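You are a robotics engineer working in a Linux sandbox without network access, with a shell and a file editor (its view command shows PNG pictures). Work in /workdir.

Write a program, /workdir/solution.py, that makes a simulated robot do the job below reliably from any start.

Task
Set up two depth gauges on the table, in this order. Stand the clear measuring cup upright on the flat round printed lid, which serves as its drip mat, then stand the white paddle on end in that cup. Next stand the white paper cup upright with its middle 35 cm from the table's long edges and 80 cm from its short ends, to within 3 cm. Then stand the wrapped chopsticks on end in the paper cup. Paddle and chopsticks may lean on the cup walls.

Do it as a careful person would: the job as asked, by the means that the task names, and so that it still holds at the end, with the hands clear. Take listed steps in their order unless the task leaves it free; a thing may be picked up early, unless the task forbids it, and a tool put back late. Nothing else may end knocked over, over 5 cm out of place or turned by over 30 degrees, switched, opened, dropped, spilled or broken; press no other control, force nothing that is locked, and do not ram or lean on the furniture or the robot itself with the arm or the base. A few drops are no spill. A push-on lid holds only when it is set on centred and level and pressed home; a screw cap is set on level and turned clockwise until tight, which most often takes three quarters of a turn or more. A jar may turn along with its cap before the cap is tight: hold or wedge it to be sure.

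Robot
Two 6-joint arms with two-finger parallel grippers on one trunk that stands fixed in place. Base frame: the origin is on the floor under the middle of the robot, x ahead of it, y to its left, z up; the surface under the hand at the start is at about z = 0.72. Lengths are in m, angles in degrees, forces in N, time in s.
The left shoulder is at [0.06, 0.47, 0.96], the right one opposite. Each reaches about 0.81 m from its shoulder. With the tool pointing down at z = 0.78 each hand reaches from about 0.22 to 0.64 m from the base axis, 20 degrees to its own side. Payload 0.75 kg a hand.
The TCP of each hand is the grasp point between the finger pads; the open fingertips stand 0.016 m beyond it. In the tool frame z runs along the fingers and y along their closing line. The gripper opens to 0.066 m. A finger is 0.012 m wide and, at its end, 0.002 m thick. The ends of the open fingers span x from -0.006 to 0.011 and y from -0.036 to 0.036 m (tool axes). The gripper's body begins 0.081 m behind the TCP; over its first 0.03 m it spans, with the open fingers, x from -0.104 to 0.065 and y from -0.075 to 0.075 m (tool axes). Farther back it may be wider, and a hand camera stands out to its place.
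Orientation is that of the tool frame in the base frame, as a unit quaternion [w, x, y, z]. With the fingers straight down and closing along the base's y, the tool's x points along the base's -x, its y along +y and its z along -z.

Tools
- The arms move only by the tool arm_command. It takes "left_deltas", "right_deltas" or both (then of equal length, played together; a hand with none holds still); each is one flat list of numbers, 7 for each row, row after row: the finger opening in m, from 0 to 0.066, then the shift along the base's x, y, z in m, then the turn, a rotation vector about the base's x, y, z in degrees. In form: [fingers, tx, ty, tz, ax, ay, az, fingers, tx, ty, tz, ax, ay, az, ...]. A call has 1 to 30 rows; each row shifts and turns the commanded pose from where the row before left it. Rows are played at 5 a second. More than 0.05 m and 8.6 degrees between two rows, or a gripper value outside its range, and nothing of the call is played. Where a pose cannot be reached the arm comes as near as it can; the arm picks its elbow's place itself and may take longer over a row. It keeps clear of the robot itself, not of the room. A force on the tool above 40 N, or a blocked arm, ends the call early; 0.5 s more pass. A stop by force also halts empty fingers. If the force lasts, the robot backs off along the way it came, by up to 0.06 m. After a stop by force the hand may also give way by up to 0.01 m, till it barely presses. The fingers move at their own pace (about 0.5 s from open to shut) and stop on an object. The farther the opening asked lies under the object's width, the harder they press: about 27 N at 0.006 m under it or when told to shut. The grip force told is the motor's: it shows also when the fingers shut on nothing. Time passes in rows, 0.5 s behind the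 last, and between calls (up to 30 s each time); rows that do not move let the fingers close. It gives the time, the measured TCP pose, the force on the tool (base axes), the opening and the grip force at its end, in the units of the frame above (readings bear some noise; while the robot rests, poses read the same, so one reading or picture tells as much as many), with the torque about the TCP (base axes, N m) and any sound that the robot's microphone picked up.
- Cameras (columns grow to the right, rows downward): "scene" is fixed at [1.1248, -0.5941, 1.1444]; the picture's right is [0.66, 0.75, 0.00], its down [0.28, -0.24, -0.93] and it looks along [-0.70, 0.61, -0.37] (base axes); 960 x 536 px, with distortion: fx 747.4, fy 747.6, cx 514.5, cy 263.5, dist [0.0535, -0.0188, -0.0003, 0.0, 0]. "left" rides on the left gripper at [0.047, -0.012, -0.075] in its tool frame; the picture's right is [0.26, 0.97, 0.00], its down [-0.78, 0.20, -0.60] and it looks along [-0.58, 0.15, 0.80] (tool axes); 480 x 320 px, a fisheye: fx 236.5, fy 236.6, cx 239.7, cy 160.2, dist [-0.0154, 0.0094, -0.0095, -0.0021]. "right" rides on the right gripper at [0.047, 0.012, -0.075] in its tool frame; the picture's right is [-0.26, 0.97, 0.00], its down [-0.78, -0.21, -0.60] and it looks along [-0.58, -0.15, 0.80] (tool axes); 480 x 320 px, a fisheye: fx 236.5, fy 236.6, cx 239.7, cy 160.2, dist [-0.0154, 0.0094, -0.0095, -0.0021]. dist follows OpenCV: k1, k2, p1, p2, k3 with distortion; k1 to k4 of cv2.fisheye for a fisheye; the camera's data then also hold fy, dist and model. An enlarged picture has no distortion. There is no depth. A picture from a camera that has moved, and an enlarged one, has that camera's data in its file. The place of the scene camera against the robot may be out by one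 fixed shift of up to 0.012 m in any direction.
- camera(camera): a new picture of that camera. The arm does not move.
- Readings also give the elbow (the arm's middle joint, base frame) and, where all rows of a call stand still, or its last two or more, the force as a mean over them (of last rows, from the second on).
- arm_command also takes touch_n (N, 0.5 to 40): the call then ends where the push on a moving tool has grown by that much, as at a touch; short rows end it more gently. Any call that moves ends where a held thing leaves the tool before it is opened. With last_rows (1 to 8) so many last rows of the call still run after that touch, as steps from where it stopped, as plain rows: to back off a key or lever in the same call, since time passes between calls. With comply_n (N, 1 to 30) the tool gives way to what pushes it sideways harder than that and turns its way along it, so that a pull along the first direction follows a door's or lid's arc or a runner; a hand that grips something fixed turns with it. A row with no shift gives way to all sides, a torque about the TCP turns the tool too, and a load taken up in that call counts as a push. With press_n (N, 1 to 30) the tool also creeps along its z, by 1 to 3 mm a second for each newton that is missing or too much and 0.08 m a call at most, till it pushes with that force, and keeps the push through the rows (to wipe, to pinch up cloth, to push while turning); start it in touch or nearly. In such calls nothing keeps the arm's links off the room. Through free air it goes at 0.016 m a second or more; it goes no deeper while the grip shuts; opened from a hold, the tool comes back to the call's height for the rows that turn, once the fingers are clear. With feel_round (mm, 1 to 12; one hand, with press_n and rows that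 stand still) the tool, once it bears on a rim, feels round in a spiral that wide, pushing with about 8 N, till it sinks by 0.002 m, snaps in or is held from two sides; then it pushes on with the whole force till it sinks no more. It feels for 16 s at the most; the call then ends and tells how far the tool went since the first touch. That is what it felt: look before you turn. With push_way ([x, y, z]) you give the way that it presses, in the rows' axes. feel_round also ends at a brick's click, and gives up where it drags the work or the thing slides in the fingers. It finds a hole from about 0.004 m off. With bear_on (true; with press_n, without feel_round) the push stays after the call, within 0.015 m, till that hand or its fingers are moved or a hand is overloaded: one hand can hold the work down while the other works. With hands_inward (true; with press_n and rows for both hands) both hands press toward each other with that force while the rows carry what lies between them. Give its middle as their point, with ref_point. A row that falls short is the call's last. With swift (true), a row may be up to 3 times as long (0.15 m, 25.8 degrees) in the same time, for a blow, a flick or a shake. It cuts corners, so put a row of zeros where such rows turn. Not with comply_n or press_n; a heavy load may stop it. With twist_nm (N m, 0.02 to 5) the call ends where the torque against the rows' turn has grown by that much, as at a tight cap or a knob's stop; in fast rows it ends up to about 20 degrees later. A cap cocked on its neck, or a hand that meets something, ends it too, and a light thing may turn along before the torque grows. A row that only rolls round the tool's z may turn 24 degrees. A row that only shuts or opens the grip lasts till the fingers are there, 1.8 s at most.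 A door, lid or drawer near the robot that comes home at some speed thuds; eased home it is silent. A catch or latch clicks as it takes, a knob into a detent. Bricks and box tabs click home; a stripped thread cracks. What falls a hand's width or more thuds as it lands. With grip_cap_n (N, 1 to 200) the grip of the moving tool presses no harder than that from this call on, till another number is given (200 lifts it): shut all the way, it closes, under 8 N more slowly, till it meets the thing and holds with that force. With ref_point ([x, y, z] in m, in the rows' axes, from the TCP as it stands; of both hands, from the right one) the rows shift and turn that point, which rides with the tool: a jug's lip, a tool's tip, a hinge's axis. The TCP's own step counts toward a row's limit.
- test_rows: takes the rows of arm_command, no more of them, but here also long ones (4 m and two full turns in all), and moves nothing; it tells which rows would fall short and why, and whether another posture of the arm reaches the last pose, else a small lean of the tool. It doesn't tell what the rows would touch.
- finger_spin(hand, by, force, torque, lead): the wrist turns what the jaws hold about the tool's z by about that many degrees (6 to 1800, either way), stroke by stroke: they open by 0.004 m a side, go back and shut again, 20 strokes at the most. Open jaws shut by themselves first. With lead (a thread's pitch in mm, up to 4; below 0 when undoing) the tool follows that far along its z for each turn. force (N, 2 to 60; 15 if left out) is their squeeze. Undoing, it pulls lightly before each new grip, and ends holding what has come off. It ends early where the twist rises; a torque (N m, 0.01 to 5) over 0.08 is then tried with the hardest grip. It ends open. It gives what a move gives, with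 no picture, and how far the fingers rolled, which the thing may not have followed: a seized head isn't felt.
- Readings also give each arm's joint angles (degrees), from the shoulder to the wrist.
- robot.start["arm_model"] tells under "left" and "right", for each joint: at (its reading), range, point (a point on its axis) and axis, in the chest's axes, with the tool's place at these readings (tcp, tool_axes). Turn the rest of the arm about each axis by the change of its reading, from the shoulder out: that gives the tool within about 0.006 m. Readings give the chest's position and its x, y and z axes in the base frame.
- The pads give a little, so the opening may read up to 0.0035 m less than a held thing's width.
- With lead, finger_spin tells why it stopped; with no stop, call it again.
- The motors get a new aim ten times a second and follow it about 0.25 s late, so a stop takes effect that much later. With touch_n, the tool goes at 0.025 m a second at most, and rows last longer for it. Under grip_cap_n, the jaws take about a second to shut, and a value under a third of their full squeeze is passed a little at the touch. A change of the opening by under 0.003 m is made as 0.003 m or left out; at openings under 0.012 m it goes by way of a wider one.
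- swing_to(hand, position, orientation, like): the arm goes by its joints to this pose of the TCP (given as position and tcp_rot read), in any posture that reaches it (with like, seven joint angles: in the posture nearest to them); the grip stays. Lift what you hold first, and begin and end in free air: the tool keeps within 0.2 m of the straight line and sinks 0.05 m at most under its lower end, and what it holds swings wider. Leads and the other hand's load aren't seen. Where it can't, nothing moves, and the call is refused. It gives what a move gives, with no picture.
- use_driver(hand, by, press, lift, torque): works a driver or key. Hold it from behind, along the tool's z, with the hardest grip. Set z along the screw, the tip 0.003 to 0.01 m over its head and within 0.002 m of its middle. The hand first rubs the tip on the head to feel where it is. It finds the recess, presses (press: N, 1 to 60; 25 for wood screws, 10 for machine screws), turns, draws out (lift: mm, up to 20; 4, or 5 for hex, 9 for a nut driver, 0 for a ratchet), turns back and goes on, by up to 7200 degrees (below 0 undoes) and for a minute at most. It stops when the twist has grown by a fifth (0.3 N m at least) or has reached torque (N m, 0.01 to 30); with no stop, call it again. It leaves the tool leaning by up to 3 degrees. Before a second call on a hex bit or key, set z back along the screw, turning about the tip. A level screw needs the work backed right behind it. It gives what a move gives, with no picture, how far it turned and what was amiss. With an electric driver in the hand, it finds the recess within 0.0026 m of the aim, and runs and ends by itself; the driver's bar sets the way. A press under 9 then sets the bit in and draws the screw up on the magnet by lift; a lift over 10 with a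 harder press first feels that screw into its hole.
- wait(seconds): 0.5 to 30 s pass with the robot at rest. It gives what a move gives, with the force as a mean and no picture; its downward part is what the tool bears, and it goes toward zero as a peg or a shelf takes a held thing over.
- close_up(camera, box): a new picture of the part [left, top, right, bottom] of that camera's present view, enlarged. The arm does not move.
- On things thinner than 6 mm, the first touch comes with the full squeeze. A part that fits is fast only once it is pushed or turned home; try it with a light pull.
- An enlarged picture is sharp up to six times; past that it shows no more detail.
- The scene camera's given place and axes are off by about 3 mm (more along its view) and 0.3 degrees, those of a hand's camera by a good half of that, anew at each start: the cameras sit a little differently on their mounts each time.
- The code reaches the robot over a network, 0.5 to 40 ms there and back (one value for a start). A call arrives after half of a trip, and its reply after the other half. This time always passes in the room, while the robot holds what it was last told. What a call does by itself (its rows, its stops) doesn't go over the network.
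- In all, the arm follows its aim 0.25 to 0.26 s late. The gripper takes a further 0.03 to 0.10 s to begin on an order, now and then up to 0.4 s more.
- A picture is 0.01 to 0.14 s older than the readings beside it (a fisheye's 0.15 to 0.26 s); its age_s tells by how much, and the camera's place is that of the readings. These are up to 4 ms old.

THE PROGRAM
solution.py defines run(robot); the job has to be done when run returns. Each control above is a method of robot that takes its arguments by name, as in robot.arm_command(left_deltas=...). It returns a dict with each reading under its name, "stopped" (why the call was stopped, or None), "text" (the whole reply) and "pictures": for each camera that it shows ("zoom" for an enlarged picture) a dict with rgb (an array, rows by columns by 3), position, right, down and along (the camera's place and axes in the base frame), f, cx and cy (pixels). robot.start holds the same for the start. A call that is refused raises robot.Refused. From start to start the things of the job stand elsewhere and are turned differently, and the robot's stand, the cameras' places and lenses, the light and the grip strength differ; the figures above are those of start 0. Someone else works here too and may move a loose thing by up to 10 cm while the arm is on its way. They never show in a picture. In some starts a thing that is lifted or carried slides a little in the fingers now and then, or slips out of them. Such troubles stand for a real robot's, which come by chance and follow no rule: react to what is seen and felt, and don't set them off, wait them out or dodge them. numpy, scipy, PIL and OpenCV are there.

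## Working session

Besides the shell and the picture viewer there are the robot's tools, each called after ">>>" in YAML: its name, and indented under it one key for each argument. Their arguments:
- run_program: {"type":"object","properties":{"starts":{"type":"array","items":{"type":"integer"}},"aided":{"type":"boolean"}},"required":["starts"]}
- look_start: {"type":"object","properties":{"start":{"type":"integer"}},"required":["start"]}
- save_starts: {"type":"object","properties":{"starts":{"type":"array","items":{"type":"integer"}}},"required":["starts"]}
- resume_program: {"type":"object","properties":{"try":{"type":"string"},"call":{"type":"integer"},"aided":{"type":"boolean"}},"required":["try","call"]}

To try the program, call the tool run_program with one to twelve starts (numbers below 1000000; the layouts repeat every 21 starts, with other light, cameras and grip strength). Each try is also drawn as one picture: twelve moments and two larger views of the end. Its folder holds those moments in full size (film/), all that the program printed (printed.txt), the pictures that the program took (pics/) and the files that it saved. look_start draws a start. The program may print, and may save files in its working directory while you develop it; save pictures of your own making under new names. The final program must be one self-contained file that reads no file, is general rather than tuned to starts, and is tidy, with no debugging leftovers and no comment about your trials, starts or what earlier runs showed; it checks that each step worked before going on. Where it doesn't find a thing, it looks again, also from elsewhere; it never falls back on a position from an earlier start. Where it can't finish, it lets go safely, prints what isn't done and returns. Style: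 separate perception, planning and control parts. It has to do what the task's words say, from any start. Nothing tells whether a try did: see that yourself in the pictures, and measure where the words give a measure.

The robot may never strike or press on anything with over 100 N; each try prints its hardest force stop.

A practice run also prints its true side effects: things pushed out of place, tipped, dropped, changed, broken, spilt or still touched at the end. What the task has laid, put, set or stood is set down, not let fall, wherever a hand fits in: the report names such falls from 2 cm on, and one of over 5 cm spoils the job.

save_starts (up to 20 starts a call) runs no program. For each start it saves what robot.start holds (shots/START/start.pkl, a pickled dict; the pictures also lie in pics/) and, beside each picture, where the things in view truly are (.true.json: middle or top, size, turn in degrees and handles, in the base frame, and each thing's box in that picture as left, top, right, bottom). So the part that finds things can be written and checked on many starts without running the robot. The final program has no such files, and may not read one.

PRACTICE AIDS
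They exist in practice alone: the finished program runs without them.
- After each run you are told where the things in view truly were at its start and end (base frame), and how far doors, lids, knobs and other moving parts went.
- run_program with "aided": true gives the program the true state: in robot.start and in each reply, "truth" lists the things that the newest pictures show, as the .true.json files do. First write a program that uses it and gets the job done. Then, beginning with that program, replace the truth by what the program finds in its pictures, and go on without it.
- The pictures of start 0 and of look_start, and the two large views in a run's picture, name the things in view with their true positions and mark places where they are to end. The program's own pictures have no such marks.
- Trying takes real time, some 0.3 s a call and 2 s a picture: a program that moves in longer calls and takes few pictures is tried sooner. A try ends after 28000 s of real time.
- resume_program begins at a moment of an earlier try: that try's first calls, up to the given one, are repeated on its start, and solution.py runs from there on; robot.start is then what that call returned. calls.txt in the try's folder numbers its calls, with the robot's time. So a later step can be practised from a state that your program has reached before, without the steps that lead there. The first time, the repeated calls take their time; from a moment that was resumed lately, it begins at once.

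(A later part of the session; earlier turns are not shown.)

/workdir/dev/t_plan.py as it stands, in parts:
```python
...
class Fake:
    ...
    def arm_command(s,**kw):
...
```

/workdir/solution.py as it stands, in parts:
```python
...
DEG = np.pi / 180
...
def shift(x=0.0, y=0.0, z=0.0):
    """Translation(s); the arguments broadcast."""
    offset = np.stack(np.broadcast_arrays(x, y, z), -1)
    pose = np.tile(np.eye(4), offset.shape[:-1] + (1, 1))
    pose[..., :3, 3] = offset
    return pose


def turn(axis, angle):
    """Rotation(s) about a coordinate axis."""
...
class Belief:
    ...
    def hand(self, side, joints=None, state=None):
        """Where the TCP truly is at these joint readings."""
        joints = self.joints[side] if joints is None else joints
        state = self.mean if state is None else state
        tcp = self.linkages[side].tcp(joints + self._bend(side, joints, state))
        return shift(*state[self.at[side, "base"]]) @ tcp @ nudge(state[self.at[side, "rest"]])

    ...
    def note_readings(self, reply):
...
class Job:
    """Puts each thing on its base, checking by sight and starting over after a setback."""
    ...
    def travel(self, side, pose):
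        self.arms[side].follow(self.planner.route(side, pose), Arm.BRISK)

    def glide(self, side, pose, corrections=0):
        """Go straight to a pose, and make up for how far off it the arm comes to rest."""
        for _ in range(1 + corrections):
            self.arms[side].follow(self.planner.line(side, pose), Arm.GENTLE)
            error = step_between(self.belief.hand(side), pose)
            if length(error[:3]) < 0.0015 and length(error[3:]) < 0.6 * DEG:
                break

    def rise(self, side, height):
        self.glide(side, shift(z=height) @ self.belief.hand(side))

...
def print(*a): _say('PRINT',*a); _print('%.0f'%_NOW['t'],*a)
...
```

View /workdir/runs/007_start0/film.png

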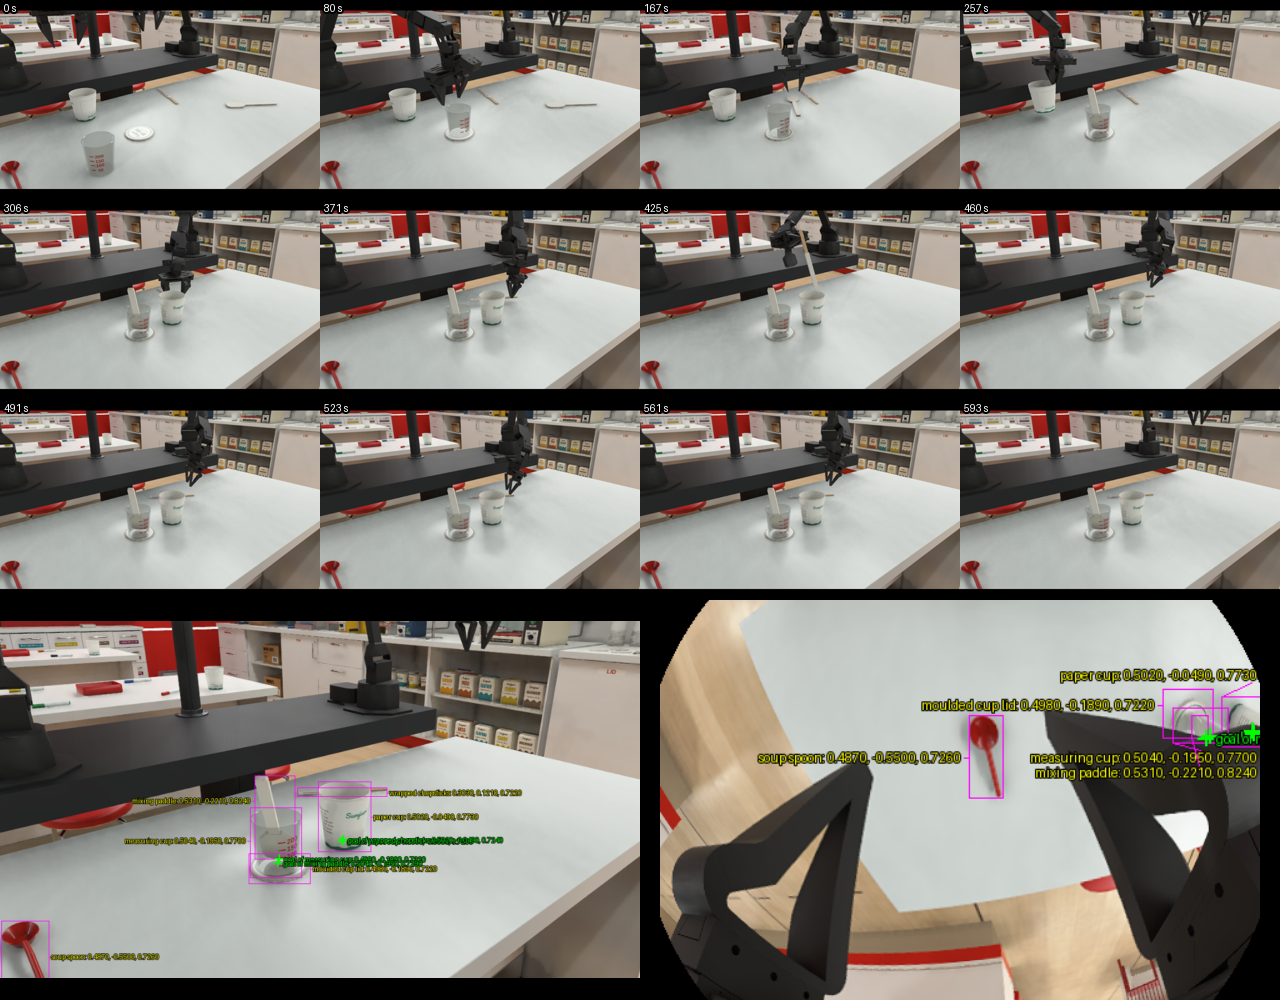

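```bash
cd /workdir && grep -n press dev/exp*.py; grep -v " fit" runs/007_start0/trace.txt | cut -c1-150 | sed -n 140,260p; sed -n 58,64p runs/007_start0/calls.txt | cut -c1-200
```

```text
 316.8 #194  move l to [0.368 0.088 0.737] q [-48 51 73 -8 64 152] off [-0.8 -1.0 2.9] 0.5deg F [-0 -2 21] w 0.0448
 318.1 #195  move l to [0.368 0.088 0.736] q [-49 51 73 -8 64 152] off [-0.9 -1.1 2.8] 0.2deg F [-6 3 24] w 0.0448
 319.4 #196  move l to [0.368 0.088 0.736] q [-49 51 73 -8 64 152] off [-0.9 -1.3 3.1] 0.2deg F [-4 2 28] w 0.0451
 320.2 #197 !!! stopped in row 1 (left hand): the force on the tool passed its limit at 52 N (the readings are from after the stop); the commanded pos
 320.2 #197 PRINT Setback: the left arm stopped: stopped in row 1 (left hand): the force on the tool passed its limit at 52 N (the readings are from a
 320.2 #197 FREE_HANDS
 321.7 #198  fingers l 0.03 -> 0.0307 1.1
 324.3 #199  move l to [0.371 0.091 0.799] q [-48 45 72 -7 72 151] off [-1.0 -0.3 -3.3] 1.0deg F [-2 -0 -8] w 0.0304
 325.6 #200  fingers l 0.066 -> 0.0659 0.1
 325.6 #200 LOCATE
 325.6 #203 PLAN left chopsticks -> paper cup  hold [-0.078 0.000 0.017] z [-0.17 0.05 -0.98] skew [0 0 0] 0.0s
 325.6 #203 PICK
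 329.5 #204  move r to [0.330 -0.550 1.030] q [-16 -18 114 -4 80 -18] off [0.9 0.5 2.4] 0.7deg F [5 1 6] w 0.0659
 331.2 #205  move l to [0.369 0.089 0.796] q [-48 45 74 -8 69 152] off [-1.8 0.3 -3.8] 0.5deg F [13 -17 -6] w 0.0659
 335.7 #209  move l to [0.369 0.089 0.756] q [-48 48 75 -7 65 152] off [-0.0 1.6 3.2] 0.5deg F [-6 7 5] w 0.0659
 337.0 #210  move l to [0.369 0.089 0.756] q [-48 49 74 -8 65 153] off [-0.4 0.4 -1.9] 0.4deg F [-13 14 4] w 0.0659
 340.6 #214  fingers l 0.044 -> 0.0442 0.1
 342.1 #215  move l to [0.369 0.089 0.739] q [-48 51 74 -8 63 152] off [0.6 -0.4 1.1] 0.7deg F [4 -3 5] w 0.0442
 343.4 #216  move l to [0.369 0.089 0.739] q [-48 51 74 -8 63 153] off [-0.9 -0.4 0.2] 0.5deg F [-9 9 5] w 0.0442
 344.8 #217  move l to [0.369 0.089 0.736] q [-48 51 74 -8 63 152] off [-0.6 -0.6 2.8] 0.5deg F [-10 11 9] w 0.0442
 346.1 #218  move l to [0.369 0.089 0.736] q [-48 51 74 -8 63 152] off [-0.5 -0.7 3.0] 0.3deg F [-14 16 13] w 0.0445
 347.4 #219  fingers l 0 -> 0.0109 26.6
 349.4 #220  move l to [0.372 0.092 0.769] q [-48 48 74 -8 67 152] off [-3.5 0.4 -8.0] 0.9deg F [14 -16 -8] w 0.0109
 349.4 #223 PLACE
 356.5 #224  move l to [0.532 -0.083 1.029] q [-52 54 28 12 45 170] off [5.0 -7.2 -7.8] 1.7deg F [-10 12 -0] w 0.0109
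 356.5 #226 PRINT Setback: the left hand does not reach there
 356.5 #226 FREE_HANDS
 356.5 #226 PLACE
 364.6 #227  move l to [0.408 0.148 0.770] q [-39 40 85 -12 60 88] off [-6.0 2.8 11.0] 2.9deg F [-14 10 3] w 0.0109
 369.6 #230  move l to [0.407 0.151 0.755] q [-38 40 92 -15 45 92] off [1.2 0.5 -0.1] 0.3deg F [13 -11 -7] w 0.0109
 374.8 #233  move l to [0.412 0.151 0.738] q [-37 49 79 -14 62 88] off [-0.6 1.1 0.7] 0.4deg F [-15 11 5] w 0.0109
 376.9 #234  fingers l 0.044 -> 0.0416 0.2
 379.5 #235  move l to [0.407 0.154 0.802] q [-37 42 78 -13 69 87] off [4.3 -0.7 -7.6] 0.6deg F [-1 -0 -8] w 0.0438
 380.8 #236  fingers l 0.066 -> 0.0659 0.1
 380.8 #238 LOCATE
 380.8 #243 PLAN left chopsticks -> paper cup  hold [-0.080 0.000 0.017] z [-0.16 -0.29 -0.94] skew [0 0 0] 0.0s
 380.8 #243 PICK
 389.0 #244  move r to [0.330 -0.550 1.030] q [-16 -18 114 -4 80 -17] off [-0.8 -0.6 -0.9] 0.6deg F [7 -1 5] w 0.0659
 391.3 #245  move l to [0.407 0.155 0.796] q [-34 35 93 -27 51 102] off [2.6 -1.0 2.7] 0.8deg F [14 -10 -7] w 0.0659
 396.8 #248  move l to [0.408 0.156 0.756] q [-33 40 94 -29 47 107] off [-1.6 0.8 0.3] 0.4deg F [-9 7 5] w 0.0659
 398.1 #249  move l to [0.408 0.156 0.756] q [-34 40 94 -28 47 105] off [-1.6 1.2 -0.0] 0.6deg F [-13 9 4] w 0.0659
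 402.4 #252  fingers l 0.044 -> 0.0438 0.0
 403.9 #253  move l to [0.408 0.155 0.739] q [-34 43 93 -29 45 107] off [0.2 -1.2 0.2] 0.2deg F [-9 8 8] w 0.0442
 405.3 #254  move l to [0.408 0.155 0.736] q [-34 43 93 -30 45 107] off [0.6 -1.2 3.0] 0.5deg F [8 -3 10] w 0.0445
 406.6 #255  move l to [0.408 0.155 0.736] q [-34 43 93 -30 45 107] off [0.6 -1.3 3.0] 0.6deg F [-14 10 13] w 0.0445
 407.9 #256  move l to [0.408 0.155 0.736] q [-34 43 93 -30 45 106] off [1.1 -1.5 3.0] 0.7deg F [-16 9 17] w 0.0451
 409.3 #257  move l to [0.408 0.155 0.736] q [-34 42 93 -29 45 106] off [1.0 -1.6 3.0] 0.5deg F [-12 8 19] w 0.0448
 410.6 #258  move l to [0.408 0.155 0.736] q [-34 43 93 -30 45 107] off [0.6 -1.3 3.0] 0.4deg F [-11 7 18] w 0.0442
 412.0 #259  fingers l 0 -> 0.0109 26.5
 413.9 #260  move l to [0.407 0.155 0.769] q [-34 41 93 -27 48 105] off [-1.6 3.4 -16.2] 1.4deg F [11 -8 -9] w 0.0109
 413.9 #262 PLACE
 423.4 #263  move l to [0.430 -0.036 1.016] q [-69 43 77 111 66 62] off [5.6 -6.1 -3.0] 3.4deg F [1 -4 4] w 0.0109
 428.8 #266  move l to [0.431 -0.040 1.004] q [-71 51 65 103 77 60] off [0.5 2.4 -0.1] 0.6deg F [-7 19 3] w 0.0109
 430.1 #267  move l to [0.431 -0.040 1.004] q [-71 51 64 102 77 61] off [0.4 -0.0 -0.7] 0.3deg F [-7 21 4] w 0.0109
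 430.1 #269 PRINT Setback: the left hand does not reach there
 430.1 #269 FREE_HANDS
 430.1 #269 PLACE
 439.3 #270  move l to [0.365 0.183 0.767] q [-35 42 87 -20 72 90] off [-3.9 1.3 9.1] 2.3deg F [1 -1 5] w 0.0109
 444.1 #273  move l to [0.365 0.183 0.754] q [-32 42 93 -27 62 100] off [-0.1 1.6 -1.1] 0.4deg F [13 -9 -8] w 0.0109
 445.4 #274  move l to [0.365 0.183 0.753] q [-33 42 93 -27 62 100] off [-0.7 -0.7 -0.3] 0.4deg F [14 -8 -8] w 0.0109
 450.2 #277  move l to [0.361 0.185 0.738] q [-34 40 98 -25 52 104] off [0.3 -0.5 1.2] 0.2deg F [14 -8 -9] w 0.0109
 451.7 #278  move l to [0.361 0.186 0.738] q [-34 40 99 -26 52 105] off [0.1 -0.4 1.1] 0.8deg F [8 -3 10] w 0.0109
 453.9 #279  fingers l 0.044 -> 0.041 0.0
 456.4 #280  move l to [0.356 0.188 0.802] q [-34 32 99 -23 59 101] off [3.8 -0.6 -6.6] 1.6deg F [-0 -1 -9] w 0.0438
 457.8 #281  fingers l 0.066 -> 0.0659 0.2
 457.8 #283 LOCATE
 457.8 #284 PLAN left chopsticks -> paper cup  hold [-0.080 0.000 0.017] z [-0.17 -0.29 -0.94] skew [0 0 0] 0.0s
 457.8 #284 PICK
 462.4 #285  move r to [0.330 -0.550 1.030] q [-15 -18 114 -4 80 -17] off [1.6 1.0 0.8] 0.3deg F [-6 -0 -8] w 0.0659
 464.4 #286  move l to [0.358 0.186 0.797] q [-34 28 109 -29 45 110] off [-3.5 -0.2 -6.2] 0.8deg F [7 -5 -1] w 0.0659
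 467.6 #289  move l to [0.358 0.186 0.757] q [-34 32 109 -32 40 114] off [2.2 -1.9 6.0] 0.9deg F [-7 4 5] w 0.0659
 468.9 #290  move l to [0.358 0.186 0.757] q [-34 33 109 -32 40 113] off [-0.1 1.1 -0.5] 0.5deg F [-11 8 5] w 0.0659
 471.4 #293  fingers l 0.044 -> 0.0438 0.0
 472.9 #294  move l to [0.358 0.186 0.740] q [-34 35 109 -33 38 116] off [0.2 0.1 1.1] 0.7deg F [-4 5 10] w 0.0445
 474.3 #295  move l to [0.358 0.186 0.740] q [-34 35 109 -34 38 115] off [-0.8 -0.5 0.8] 0.4deg F [-1 1 4] w 0.0438
 475.7 #296  move l to [0.358 0.186 0.738] q [-34 36 109 -34 38 115] off [-0.2 -1.1 3.1] 0.6deg F [-8 6 16] w 0.0445
 477.0 #297  move l to [0.358 0.186 0.738] q [-34 36 108 -34 38 115] off [0.1 -1.3 2.9] 0.3deg F [-16 11 21] w 0.0451
 478.4 #298  move l to [0.358 0.186 0.738] q [-34 36 108 -33 38 115] off [0.3 -1.3 2.9] 0.2deg F [-8 6 26] w 0.0454
 479.7 #299  move l to [0.358 0.186 0.738] q [-34 36 108 -34 38 116] off [0.8 -1.2 3.0] 0.4deg F [-1 1 33] w 0.0458
 481.0 #300  move l to [0.358 0.186 0.738] q [-34 36 109 -34 38 115] off [0.7 -1.0 2.9] 0.6deg F [0 2 33] w 0.0454
 481.8 #301 !!! stopped in row 1 (left hand): the force on the tool passed its limit at 61 N (the readings are from after the stop); the commanded pos
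 481.8 #301 PRINT Setback: the left arm stopped: stopped in row 1 (left hand): the force on the tool passed its limit at 61 N (the readings are from a
 481.8 #301 FREE_HANDS
 483.1 #302  fingers l 0.03 -> 0.0298 0.0
 485.4 #303  move l to [0.357 0.185 0.800] q [-34 27 109 -29 46 108] off [-3.7 2.0 -4.1] 1.3deg F [-2 1 -9] w 0.0298
 486.8 #304  fingers l 0.066 -> 0.0659 0.1
 486.8 #304 LOCATE
 486.8 #305 PLAN left chopsticks -> paper cup  hold [-0.080 0.000 0.017] z [-0.17 -0.29 -0.94] skew [0 0 0] 0.0s
 486.8 #305 PICK
 489.0 #306  move r to [0.330 -0.550 1.030] q [-16 -18 114 -4 80 -18] off [-1.6 -0.1 -0.6] 0.7deg F [8 0 3] w 0.0659
 490.6 #307  move l to [0.353 0.191 0.797] q [-34 27 111 -30 44 110] off [-0.4 -0.8 -0.9] 0.3deg F [13 -8 -6] w 0.0659
 494.6 #310  move l to [0.353 0.190 0.756] q [-34 32 111 -33 39 115] off [-2.8 1.5 -0.5] 0.5deg F [-9 7 5] w 0.0659
 496.0 #311  move l to [0.353 0.190 0.757] q [-34 32 110 -32 39 114] off [0.5 0.3 -1.1] 0.4deg F [-9 6 4] w 0.0659
 499.2 #314  fingers l 0.044 -> 0.0438 0.1
 500.7 #315  move l to [0.353 0.190 0.740] q [-34 35 110 -34 37 116] off [-1.1 -1.3 0.9] 0.4deg F [-7 7 8] w 0.0442
 502.1 #316  move l to [0.353 0.190 0.740] q [-34 35 110 -34 38 116] off [-1.6 -0.6 0.7] 1.0deg F [-9 6 6] w 0.0438
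 503.6 #317  move l to [0.353 0.190 0.740] q [-34 35 110 -34 37 115] off [-0.3 -0.9 0.7] 0.3deg F [3 -2 -2] w 0.0445
 505.1 #318  move l to [0.353 0.190 0.737] q [-34 35 110 -34 37 116] off [0.4 -1.3 2.9] 0.2deg F [-2 2 19] w 0.0454
 506.5 #319  move l to [0.353 0.190 0.737] q [-34 35 110 -35 37 116] off [0.5 -1.0 3.1] 0.5deg F [1 2 25] w 0.0458
 507.8 #320  move l to [0.353 0.190 0.737] q [-34 35 110 -35 37 116] off [0.6 -1.4 2.9] 0.4deg F [-20 13 29] w 0.0461
 509.1 #321  move l to [0.353 0.190 0.737] q [-34 35 110 -35 37 116] off [0.7 -1.4 3.0] 0.3deg F [-12 9 32] w 0.0461
 510.4 #322 !!! stopped in row 4 (left hand): the force on the tool passed its limit at 40 N (the readings are from after the stop); the commanded pos
 510.4 #322 PRINT Setback: the left arm stopped: stopped in row 4 (left hand): the force on the tool passed its limit at 40 N (the readings are from a
 510.4 #322 FREE_HANDS
 511.7 #323  fingers l 0.03 -> 0.0304 0.0
 514.1 #324  move l to [0.353 0.187 0.800] q [-34 27 110 -30 45 110] off [0.1 1.0 -4.4] 0.6deg F [-3 1 -8] w 0.0304
 515.4 #325  fingers l 0.066 -> 0.0659 0.0
 515.4 #325 LOCATE
 515.4 #326 PLAN left chopsticks -> paper cup  hold [-0.080 0.000 0.017] z [-0.16 -0.29 -0.94] skew [0 0 0] 0.0s
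 515.4 #326 PICK
 517.6 #327  move r to [0.330 -0.550 1.030] q [-16 -18 114 -4 80 -17] off [0.7 -0.2 0.6] 0.4deg F [-5 0 -5] w 0.0659
 519.2 #328  move l to [0.353 0.190 0.796] q [-34 27 110 -30 44 111] off [3.1 -2.1 1.1] 0.7deg F [10 -7 -6] w 0.0659
 522.7 #331  move l to [0.354 0.189 0.757] q [-34 32 111 -33 38 115] off [-1.0 0.3 0.9] 0.2deg F [2 -0 5] w 0.0659
 525.2 #334  fingers l 0.044 -> 0.0442 0.0
 526.7 #335  move l to [0.354 0.189 0.740] q [-34 34 111 -34 36 116] off [0.2 0.3 1.4] 0.3deg F [-8 8 7] w 0.0442
 528.1 #336  move l to [0.354 0.189 0.738] q [-34 35 110 -34 36 116] off [0.3 -1.0 2.2] 0.4deg F [-13 9 10] w 0.0445
 529.4 #337  move l to [0.354 0.189 0.737] q [-34 35 110 -35 37 117] off [0.7 -0.9 2.9] 0.5deg F [-12 9 18] w 0.0448
 530.7 #338  move l to [0.354 0.189 0.737] q [-34 35 110 -35 37 116] off [0.7 -0.7 2.9] 0.6deg F [-10 9 20] w 0.0445
 532.0 #339  move l to [0.354 0.189 0.737] q [-34 35 110 -34 37 116] off [1.2 -1.1 3.0] 0.2deg F [-7 9 29] w 0.0454
 533.4 #340  move l to [0.354 0.189 0.737] q [-34 35 110 -35 37 116] off [1.3 -1.0 3.0] 0.3deg F [3 3 33] w 0.0458
 534.2 #341 !!! stopped in row 1 (left hand): the force on the tool passed its limit at 60 N (the readings are from after the stop); the commanded pos
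58 95.8 s camera
59 96.8 s camera
60 99.3 s arm_command
61 100.8 s arm_command
62 102.1 s arm_command
63 103.5 s arm_command
64 104.8 s arm_command
```

```bash
cd /workdir && cat > dev/exp3.py <<'EOF'

def run(robot):
    J=Job(robot); B=J.belief
    def show(tag,r,side):
        print(tag,'t %.1f'%r['t'],np.round(r[side+'_position'],4),np.round(r[side+'_contact_force'],0),r[side+'_gripper_width'],r['stopped'])
    first=True
    for side,(x,y,tilt),pn in (('left',(0.36,0.33,0),1),('left',(0.6,0.55,20),1),('left',(0.36,0.5,10),3),('left',(0.62,0.5,0),3)):
        pose=shift(x,y,0.755)@turn(Y,np.pi-tilt*DEG)
        J.arms[side].opening=0.044
        J.travel(side,shift(z=0.04)@pose); J.glide(side,pose,1)
        print('at',np.round(B.hand(side)[:3,3],4))
        for k in range(2):
            r=robot.arm_command(**{side+'_deltas':[0.044,0,0,0,0,0,0]*5},press_n=pn,push_way=[0,0,-1]); show('press',r,side)
            if first: print(r['text']); first=False
            else: print(r['text'].split('\n')[0][:200])
        r=robot.arm_command(**{side+'_deltas':[0.0,0,0,0,0,0,0]*3}); show('shut',r,side); B.note_readings(r)
        J.arms[side].opening=0
        J.rise(side,0.03); print('rose',np.round(B.hand(side)[:3,3],4))
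EOF
cat parts/*.py dev/exp3.py > solution.py
```

```text
(no output)
```

>>> run_program:
  starts: [0]
  aided: true

```text
start 0: the program ran to its end; ended at 54 s after 28 calls; force stops 0; side effects: none; picture: runs/008_start0/film.png
truly, at the start (base frame, m): measuring cup middle [0.588, -0.372, 0.765], turned 52.0 degrees; moulded cup lid middle [0.499, -0.19, 0.722], turned -179.0 degrees; mixing paddle middle [0.605, 0.312, 0.724], turned -125.0 degrees; beaker top [0.588, -0.372, 0.724], turned 52.0 degrees; paper cup middle [0.27, -0.278, 0.773], turned 115.0 degrees; first drawing table top [0.5, -0.05, 0.72], turned -180.0 degrees; wrapped chopsticks middle [0.293, 0.104, 0.722], turned 164.0 degrees; line cup top [0.27, -0.278, 0.724], turned 115.0 degrees; soup spoon middle [0.487, -0.55, 0.726], turned 180.0 degrees
truly, at the end (base frame, m): measuring cup middle [0.588, -0.372, 0.765], turned 52.0 degrees; moulded cup lid middle [0.499, -0.19, 0.722], turned -179.0 degrees; mixing paddle middle [0.605, 0.312, 0.724], turned -125.0 degrees; beaker top [0.588, -0.372, 0.724], turned 52.0 degrees; paper cup middle [0.27, -0.278, 0.773], turned 115.0 degrees; first drawing table top [0.5, -0.05, 0.72], turned -180.0 degrees; wrapped chopsticks middle [0.293, 0.104, 0.722], turned 164.0 degrees; line cup top [0.27, -0.278, 0.724], turned 115.0 degrees; soup spoon middle [0.487, -0.55, 0.726], turned 180.0 degrees
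at [0.3601 0.3307 0.7563]
press t 9.7 [0.3603 0.3307 0.7563] [-2.  2. -5.] 0.0442 None
t: 9.7
left_position: [0.3603, 0.3307, 0.7563]
left_tcp_rot: [0.001, -0.002, 1.0, 0.003]
left_contact_force: [-2.2, 1.5, -4.6]
left_mean force: [-2.31, 1.86, -7.88]
left_moment: [0.1, 0.33, 0.05]
left_gripper_width: 0.0442
left_grip_force: 0.1
left_joint angles: [25.1, 23.4, 0.0, 125.0, -0.5, 31.7, 25.6]
left_elbow: [0.2179, 0.396, 1.2119]
right_position: [0.3772, -0.34, 1.0247]
right_tcp_rot: [-0.003, -0.001, 1.0, -0.003]
right_contact_force: [1.5, 0.1, 0.7]
right_mean force: [1.01, 0.09, 0.4]
right_moment: [-0.01, 0.15, 0.0]
right_gripper_width: 0.0659
right_grip_force: 0.0
right_joint angles: [22.3, -2.5, 0.0, 99.7, -0.1, 83.2, 22.2]
right_elbow: [0.103, -0.4522, 1.2619]
left joints allow a turn about the tool's z of: [200.0, -150.0]
chest position: [0.0, 0.0001, 0.9601]
chest axes: [[1.0, 0.0, 0.0], [0.0, 1.0, 0.0], [0.0, 0.0, 1.0]]
press t 11.2 [0.362  0.3299 0.7567] [-4.  3. -1.] 0.0442 None
t: 11.2
shut t 12.6 [0.3628 0.3294 0.7567] [ 1.  0. -4.] 0.0 None
rose [0.3601 0.3303 0.7826]
at [0.6003 0.5496 0.7541]
press t 23.0 [0.5999 0.5496 0.7512] [ 2. -0.  5.] 0.0442 None
t: 23.0
press t 24.5 [0.5993 0.5492 0.7462] [-1. -0.  6.] 0.0442 None
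t: 24.5
shut t 25.8 [0.5992 0.5491 0.7452] [-2.  1.  4.] 0.0 None
rose [0.5976 0.5491 0.7705]
at [0.3628 0.5002 0.7558]
press t 36.4 [0.3669 0.5007 0.7569] [-6. -2.  4.] 0.0445 None
t: 36.4
press t 37.9 [0.3678 0.5006 0.7521] [-8. -1.  7.] 0.0445 None
t: 37.9
shut t 39.2 [0.3683 0.5002 0.7519] [-7. -2.  6.] 0.0 None
rose [0.3639 0.4997 0.7733]
at [0.6196 0.4994 0.7559]
press t 49.2 [0.6193 0.4988 0.7431] [-23.  -1.   5.] 0.0442 None
t: 49.2
press t 50.7 [0.6202 0.4988 0.7375] [-24.  -0.  12.] 0.0442 None
t: 50.7
shut t 52.0 [0.6222 0.4879 0.7368] [-24.  -4.  10.] 0.0 None
rose [0.6189 0.496  0.7557]
```

```bash
cd /workdir/dev && cat vf.py lib.py common.py t_plan.py; python3 vf.py 007_start0 319 320 411 453 r319 r411; grep -E "fit(3[01][0-9]|32[0-9]) " ../runs/007_start0/trace.txt | grep chop | cut -c1-200
```

```text
# view fits: vf.py run i j k ... ; red = expected, green = fitted; prefix e to show edges
from lib import *
import sys
BY={t.name:t for t in (TABLE,*THINGS)}
def open_run(run):
    d=glob.glob(f'/workdir/runs/{run}')[0]
    return pickle.load(open(d+'/log.pkl','rb')),pickle.load(open(d+'/fits.pkl','rb'))
def pic_of(log,f):
    d=dict(list(log[f['n']][2]['pictures'].values())[0]); d['rgb']=cv2.imdecode(d['rgb'],1); return Picture(f['cam'],d,f['finest'])
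def fitsize(p,W=640,H=430): return min(W/p.size[0],H/p.size[1])
if __name__=='__main__':
    ims=[]
    for a in sys.argv[1:]:
        if 'start' in a: log,F=open_run(a); continue
        f=F[int(a.lstrip('er'))]; p=pic_of(log,f); th=BY[f['thing']]
        im=draw(p,[] if a[0] in 'er' else [(th,f['expected'],(255,0,0)),(th,f['pose'],(0,200,0))],fitsize(p),edges=a[0]=='e')
        cv2.putText(im,'%s %.2f %.2f'%(a,f['seen'],f['support']),(5,20),0,.6,(255,0,255),2); ims.append(im)
    montage(ims,3,'a.png')
import glob,os
for _f in sorted(glob.glob('/workdir/parts/*.py')): exec(compile(open(_f).read(),_f,'exec'),globals())
from common import *
np.set_printoptions(precision=1,suppress=True,linewidth=220,sign=' ',floatmode='fixed')
NAMES={'measuring cup':MEASURING_CUP,'paper cup':PAPER_CUP,'moulded cup lid':LID,'mixing paddle':PADDLE,'wrapped chopsticks':CHOPSTICKS,'first drawing table':TABLE}
def true_poses(T):
    if isinstance(T,list): T={t['name']:t for t in T}
    out={}
    for n,t in T.items():
        if n in NAMES:
            c=t.get('centre',t.get('top')); th=NAMES[n]
            out[th]=shift(c[0],c[1],t['foot_top_z'][0] if 'foot_top_z' in t else .72)@turn(Z,(0 if th is TABLE else t['yaw'])*DEG)
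    return out
def draw(pic,items,scale=1,edges=True):
    im=np.uint8(pic.rgb).copy()
    if edges: im[pic.edges[0]]=(0,0,255)
    im=cv2.resize(im,None,fx=scale,fy=scale,interpolation=cv2.INTER_NEAREST if edges else cv2.INTER_LINEAR)
    for th,rel,col in items:
        px=pic.project(moved(rel,th.outline(np.linalg.inv(rel)[:3,3])[0]))
        for p in px:
            if np.abs(p).max()<5000: cv2.circle(im,tuple(int(round(v)) for v in (p+.5)*scale-.5),1,col,-1)
    return im
def read_q(L,r,side):
    w,x,y,z=r[side+'_tcp_rot']; T=shift(*r[side+'_position']); T[:3,:3]=Rotation.from_quat([x,y,z,w]).as_matrix()
    return L[side].solve(T)
MM=np.array([1000]*3+[1/DEG]*3)
import pickle, json, numpy as np, cv2
def load(s):
    return pickle.load(open(f'/workdir/shots/{s}/start.pkl','rb'))
def truth(s):
    T={}
    for c in ('scene','left','right'):
        for t in json.load(open(f'/workdir/shots/{s}/pics/000_{c}.true.json'))['things']:
            T.setdefault(t['name'],dict(t)); T[t['name']].setdefault('cams',[]).append(c)
    return T
def montage(ims,cols,path):
    h=max(i.shape[0] for i in ims); w=max(i.shape[1] for i in ims)
    rows=(len(ims)+cols-1)//cols
    M=np.zeros((rows*h,cols*w,3),np.uint8)
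    for k,i in enumerate(ims):
        if i.ndim==2: i=np.dstack([i]*3)
        M[k//cols*h:k//cols*h+i.shape[0],k%cols*w:k%cols*w+i.shape[1]]=i
    cv2.imwrite(path,M[...,::-1])
# planner + controller against a perfect kinematic robot, perception replaced by truth
from lib import *
import lib,sys,time
class Fake:
    class Refused(Exception): pass
    def __init__(s,st):
        s.start=st; s.L={k:Linkage(st,k) for k in SIDES}; s.T={k:s.L[k].tcp(s.L[k].read(st)) for k in SIDES}; s.w={k:.066 for k in SIDES}; s.t=0
    def arm_command(s,**kw):
        r={'stopped':None}
        for k in SIDES:
            for row in np.reshape(kw.get(k+'_deltas',[]),(-1,7)):
                assert length(row[1:4])<.05 and length(row[4:])<8.6,row
                s.T[k][:3,3]+=row[1:4]; s.T[k][:3,:3]=Rotation.from_rotvec(row[4:]*DEG).as_matrix()@s.T[k][:3,:3]; s.w[k]=max(row[0],.015); s.t+=.2
            q=np.zeros(7); q[Linkage.USED]=s.L[k].solve(s.T[k])*s.L[k].signs/DEG
            r.update({k+'_joint angles':q,k+'_position':s.T[k][:3,3].copy(),k+'_gripper_width':s.w[k]})
        s.t+=.5
        return r
Arm.PLAY=np.zeros(6)
Eyes.look=lambda s,t,c:[]
Eyes.overview=lambda s,c:None
Job.survey=lambda s:[s.overlook(k) for k in SIDES]
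Job.touch_down=lambda s,side,pose:s.glide(side,pose)
nm=Planner.next_move; bm=Planner._best_move; rt=Planner.route; bs=Planner.best_seat
def _bm(P,*a):
    c,m=bm(P,*a); costs.append(c); return c,m
def _nm(P,th,base):
    global out; costs.clear(); t=time.time(); m=nm(P,th,base); T=P.belief.pose(th)@m.reach
    out+=' | %s %s%s %s t%.0f'%(m.side[0],th.name[:3],'R' if m.seats.base is not base or len(m.seats.poses)==100 else '','/'.join('%.1f'%c for c in costs),np.arccos(-T[2,2])/DEG)
    sk=length(step_between(m.hold,m.reach)[3:])/DEG
    if sk>1: out+=' sk%.0f'%sk
    return m
def _rt(P,side,pose):
    global worst,high
    w=rt(P,side,pose); W=np.vstack([P.belief.joints[side],w]); S=np.vstack([np.linspace(a,b,30) for a,b in zip(W,W[1:])])
    worst=min(worst,P.room(side,S).min()); ld=P.belief.load(side)
    if ld: high.append(int(1000*(moved(P.belief.hand(side,S)@np.linalg.inv(P.belief.grasp(ld)),ld.body)[...,2].min(1).max()-.72)))
    return w
Planner.next_move=_nm; Planner._best_move=_bm; Planner.route=_rt; costs=[]
jit=float(sys.argv[3]) if len(sys.argv)>3 else 0
for s in range(int(sys.argv[1]),int(sys.argv[2])):
    st=load(s%21); R=Fake(st); J=Job(R); out='%2d'%s; worst=1; high=[]; t=time.time(); rng=np.random.default_rng(s)
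    P=true_poses(truth(s%21 if s%21!=1 else 22))
    if jit:
        th=THINGS[rng.integers(5)]
        while 1:
            a=rng.uniform(0,7); p=shift(jit*np.cos(a),jit*np.sin(a))@P[th]@turn(Z,rng.uniform(-.5,.5)); pts=moved(p,th.body)
            if min(length(p[:2,3]-[.06,y]) for y in (.47,-.47))<.7 and pts[:,0].min()>P[TABLE][0,3]-.34 and pts[:,0].min()>.19 and all(length(pts[:,None,:2]-moved(P[o],o.body)[:,:2]).min()>.03 and length(p[:2,3]-P[o][:2,3])>.08 for o in THINGS if o is not th) and (th is not LID or length(p[:2,3]-P[TABLE][:2,3])>.11): break
        P[th]=p; out+=' '+th.name[:3]
    for th,p in P.items(): J.belief.assume(th,p,0)
    J.run()
    print(out,'| room %.0f'%(worst*1000),high,'T %.0f cpu %.0f'%(R.t,time.time()-t),flush=True)
 325.6 #203    fit301 lw chopst seen 1.00 sup 0.90 sur 0 tint 1.00 [-1 -3 -1 -0 0 0] OK at [0.294 0.110 0.722] yaw 164 elev 0.0 err [-1.1 4.3 -0.0] tilt 0.0/0
 331.2 #206    fit303 lw chopst seen 1.00 sup 0.90 sur 0 tint 1.00 [-0 -0 0 0 0 0] OK at [0.294 0.110 0.722] yaw 164 elev 0.0 err [-1.1 4.4 -0.0] tilt 0.0/0
 331.2 #207    fit308 sw chopst seen 0.22 sup 0.91 sur 0 tint 0.00 [-2 2 -0 0 0 -0]
 331.2 #208    fit309 sz chopst seen 0.24 sup 0.61 sur 0 tint 0.00 [-2 3 -0 0 0 1]
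 337.0 #211    fit311 lw chopst seen 1.00 sup 0.83 sur 0 tint 1.00 [0 -0 0 0 0 0] OK at [0.294 0.111 0.722] yaw 164 elev 0.0 err [-1.1 4.7 0.0] tilt 0.0/0
 337.0 #212    fit316 sw chopst seen 0.23 sup 0.85 sur 0 tint 0.00 [0 1 -0 0 0 1]
 337.0 #213    fit317 sz chopst seen 0.24 sup 0.56 sur 0 tint 0.00 [-2 3 -0 0 0 1]
 349.4 #221    fit319 lw chopst seen 0.92 sup 0.54 sur 5 tint 1.00 [-3 5 -23 0 13 3]
 349.4 #222    fit320 lz chopst seen 0.92 sup 0.57 sur 6 tint 1.00 [2 5 -18 2 7 3]
 349.4 #223    fit325 sw chopst seen 0.44 sup 0.85 sur 5 tint 0.00 [1 -1 -4 10 -1 -1] OK at [0.294 0.114 0.744] yaw 164 elev 1.1 err [0.2 3.8 -0.9] tilt 8.2/1
```

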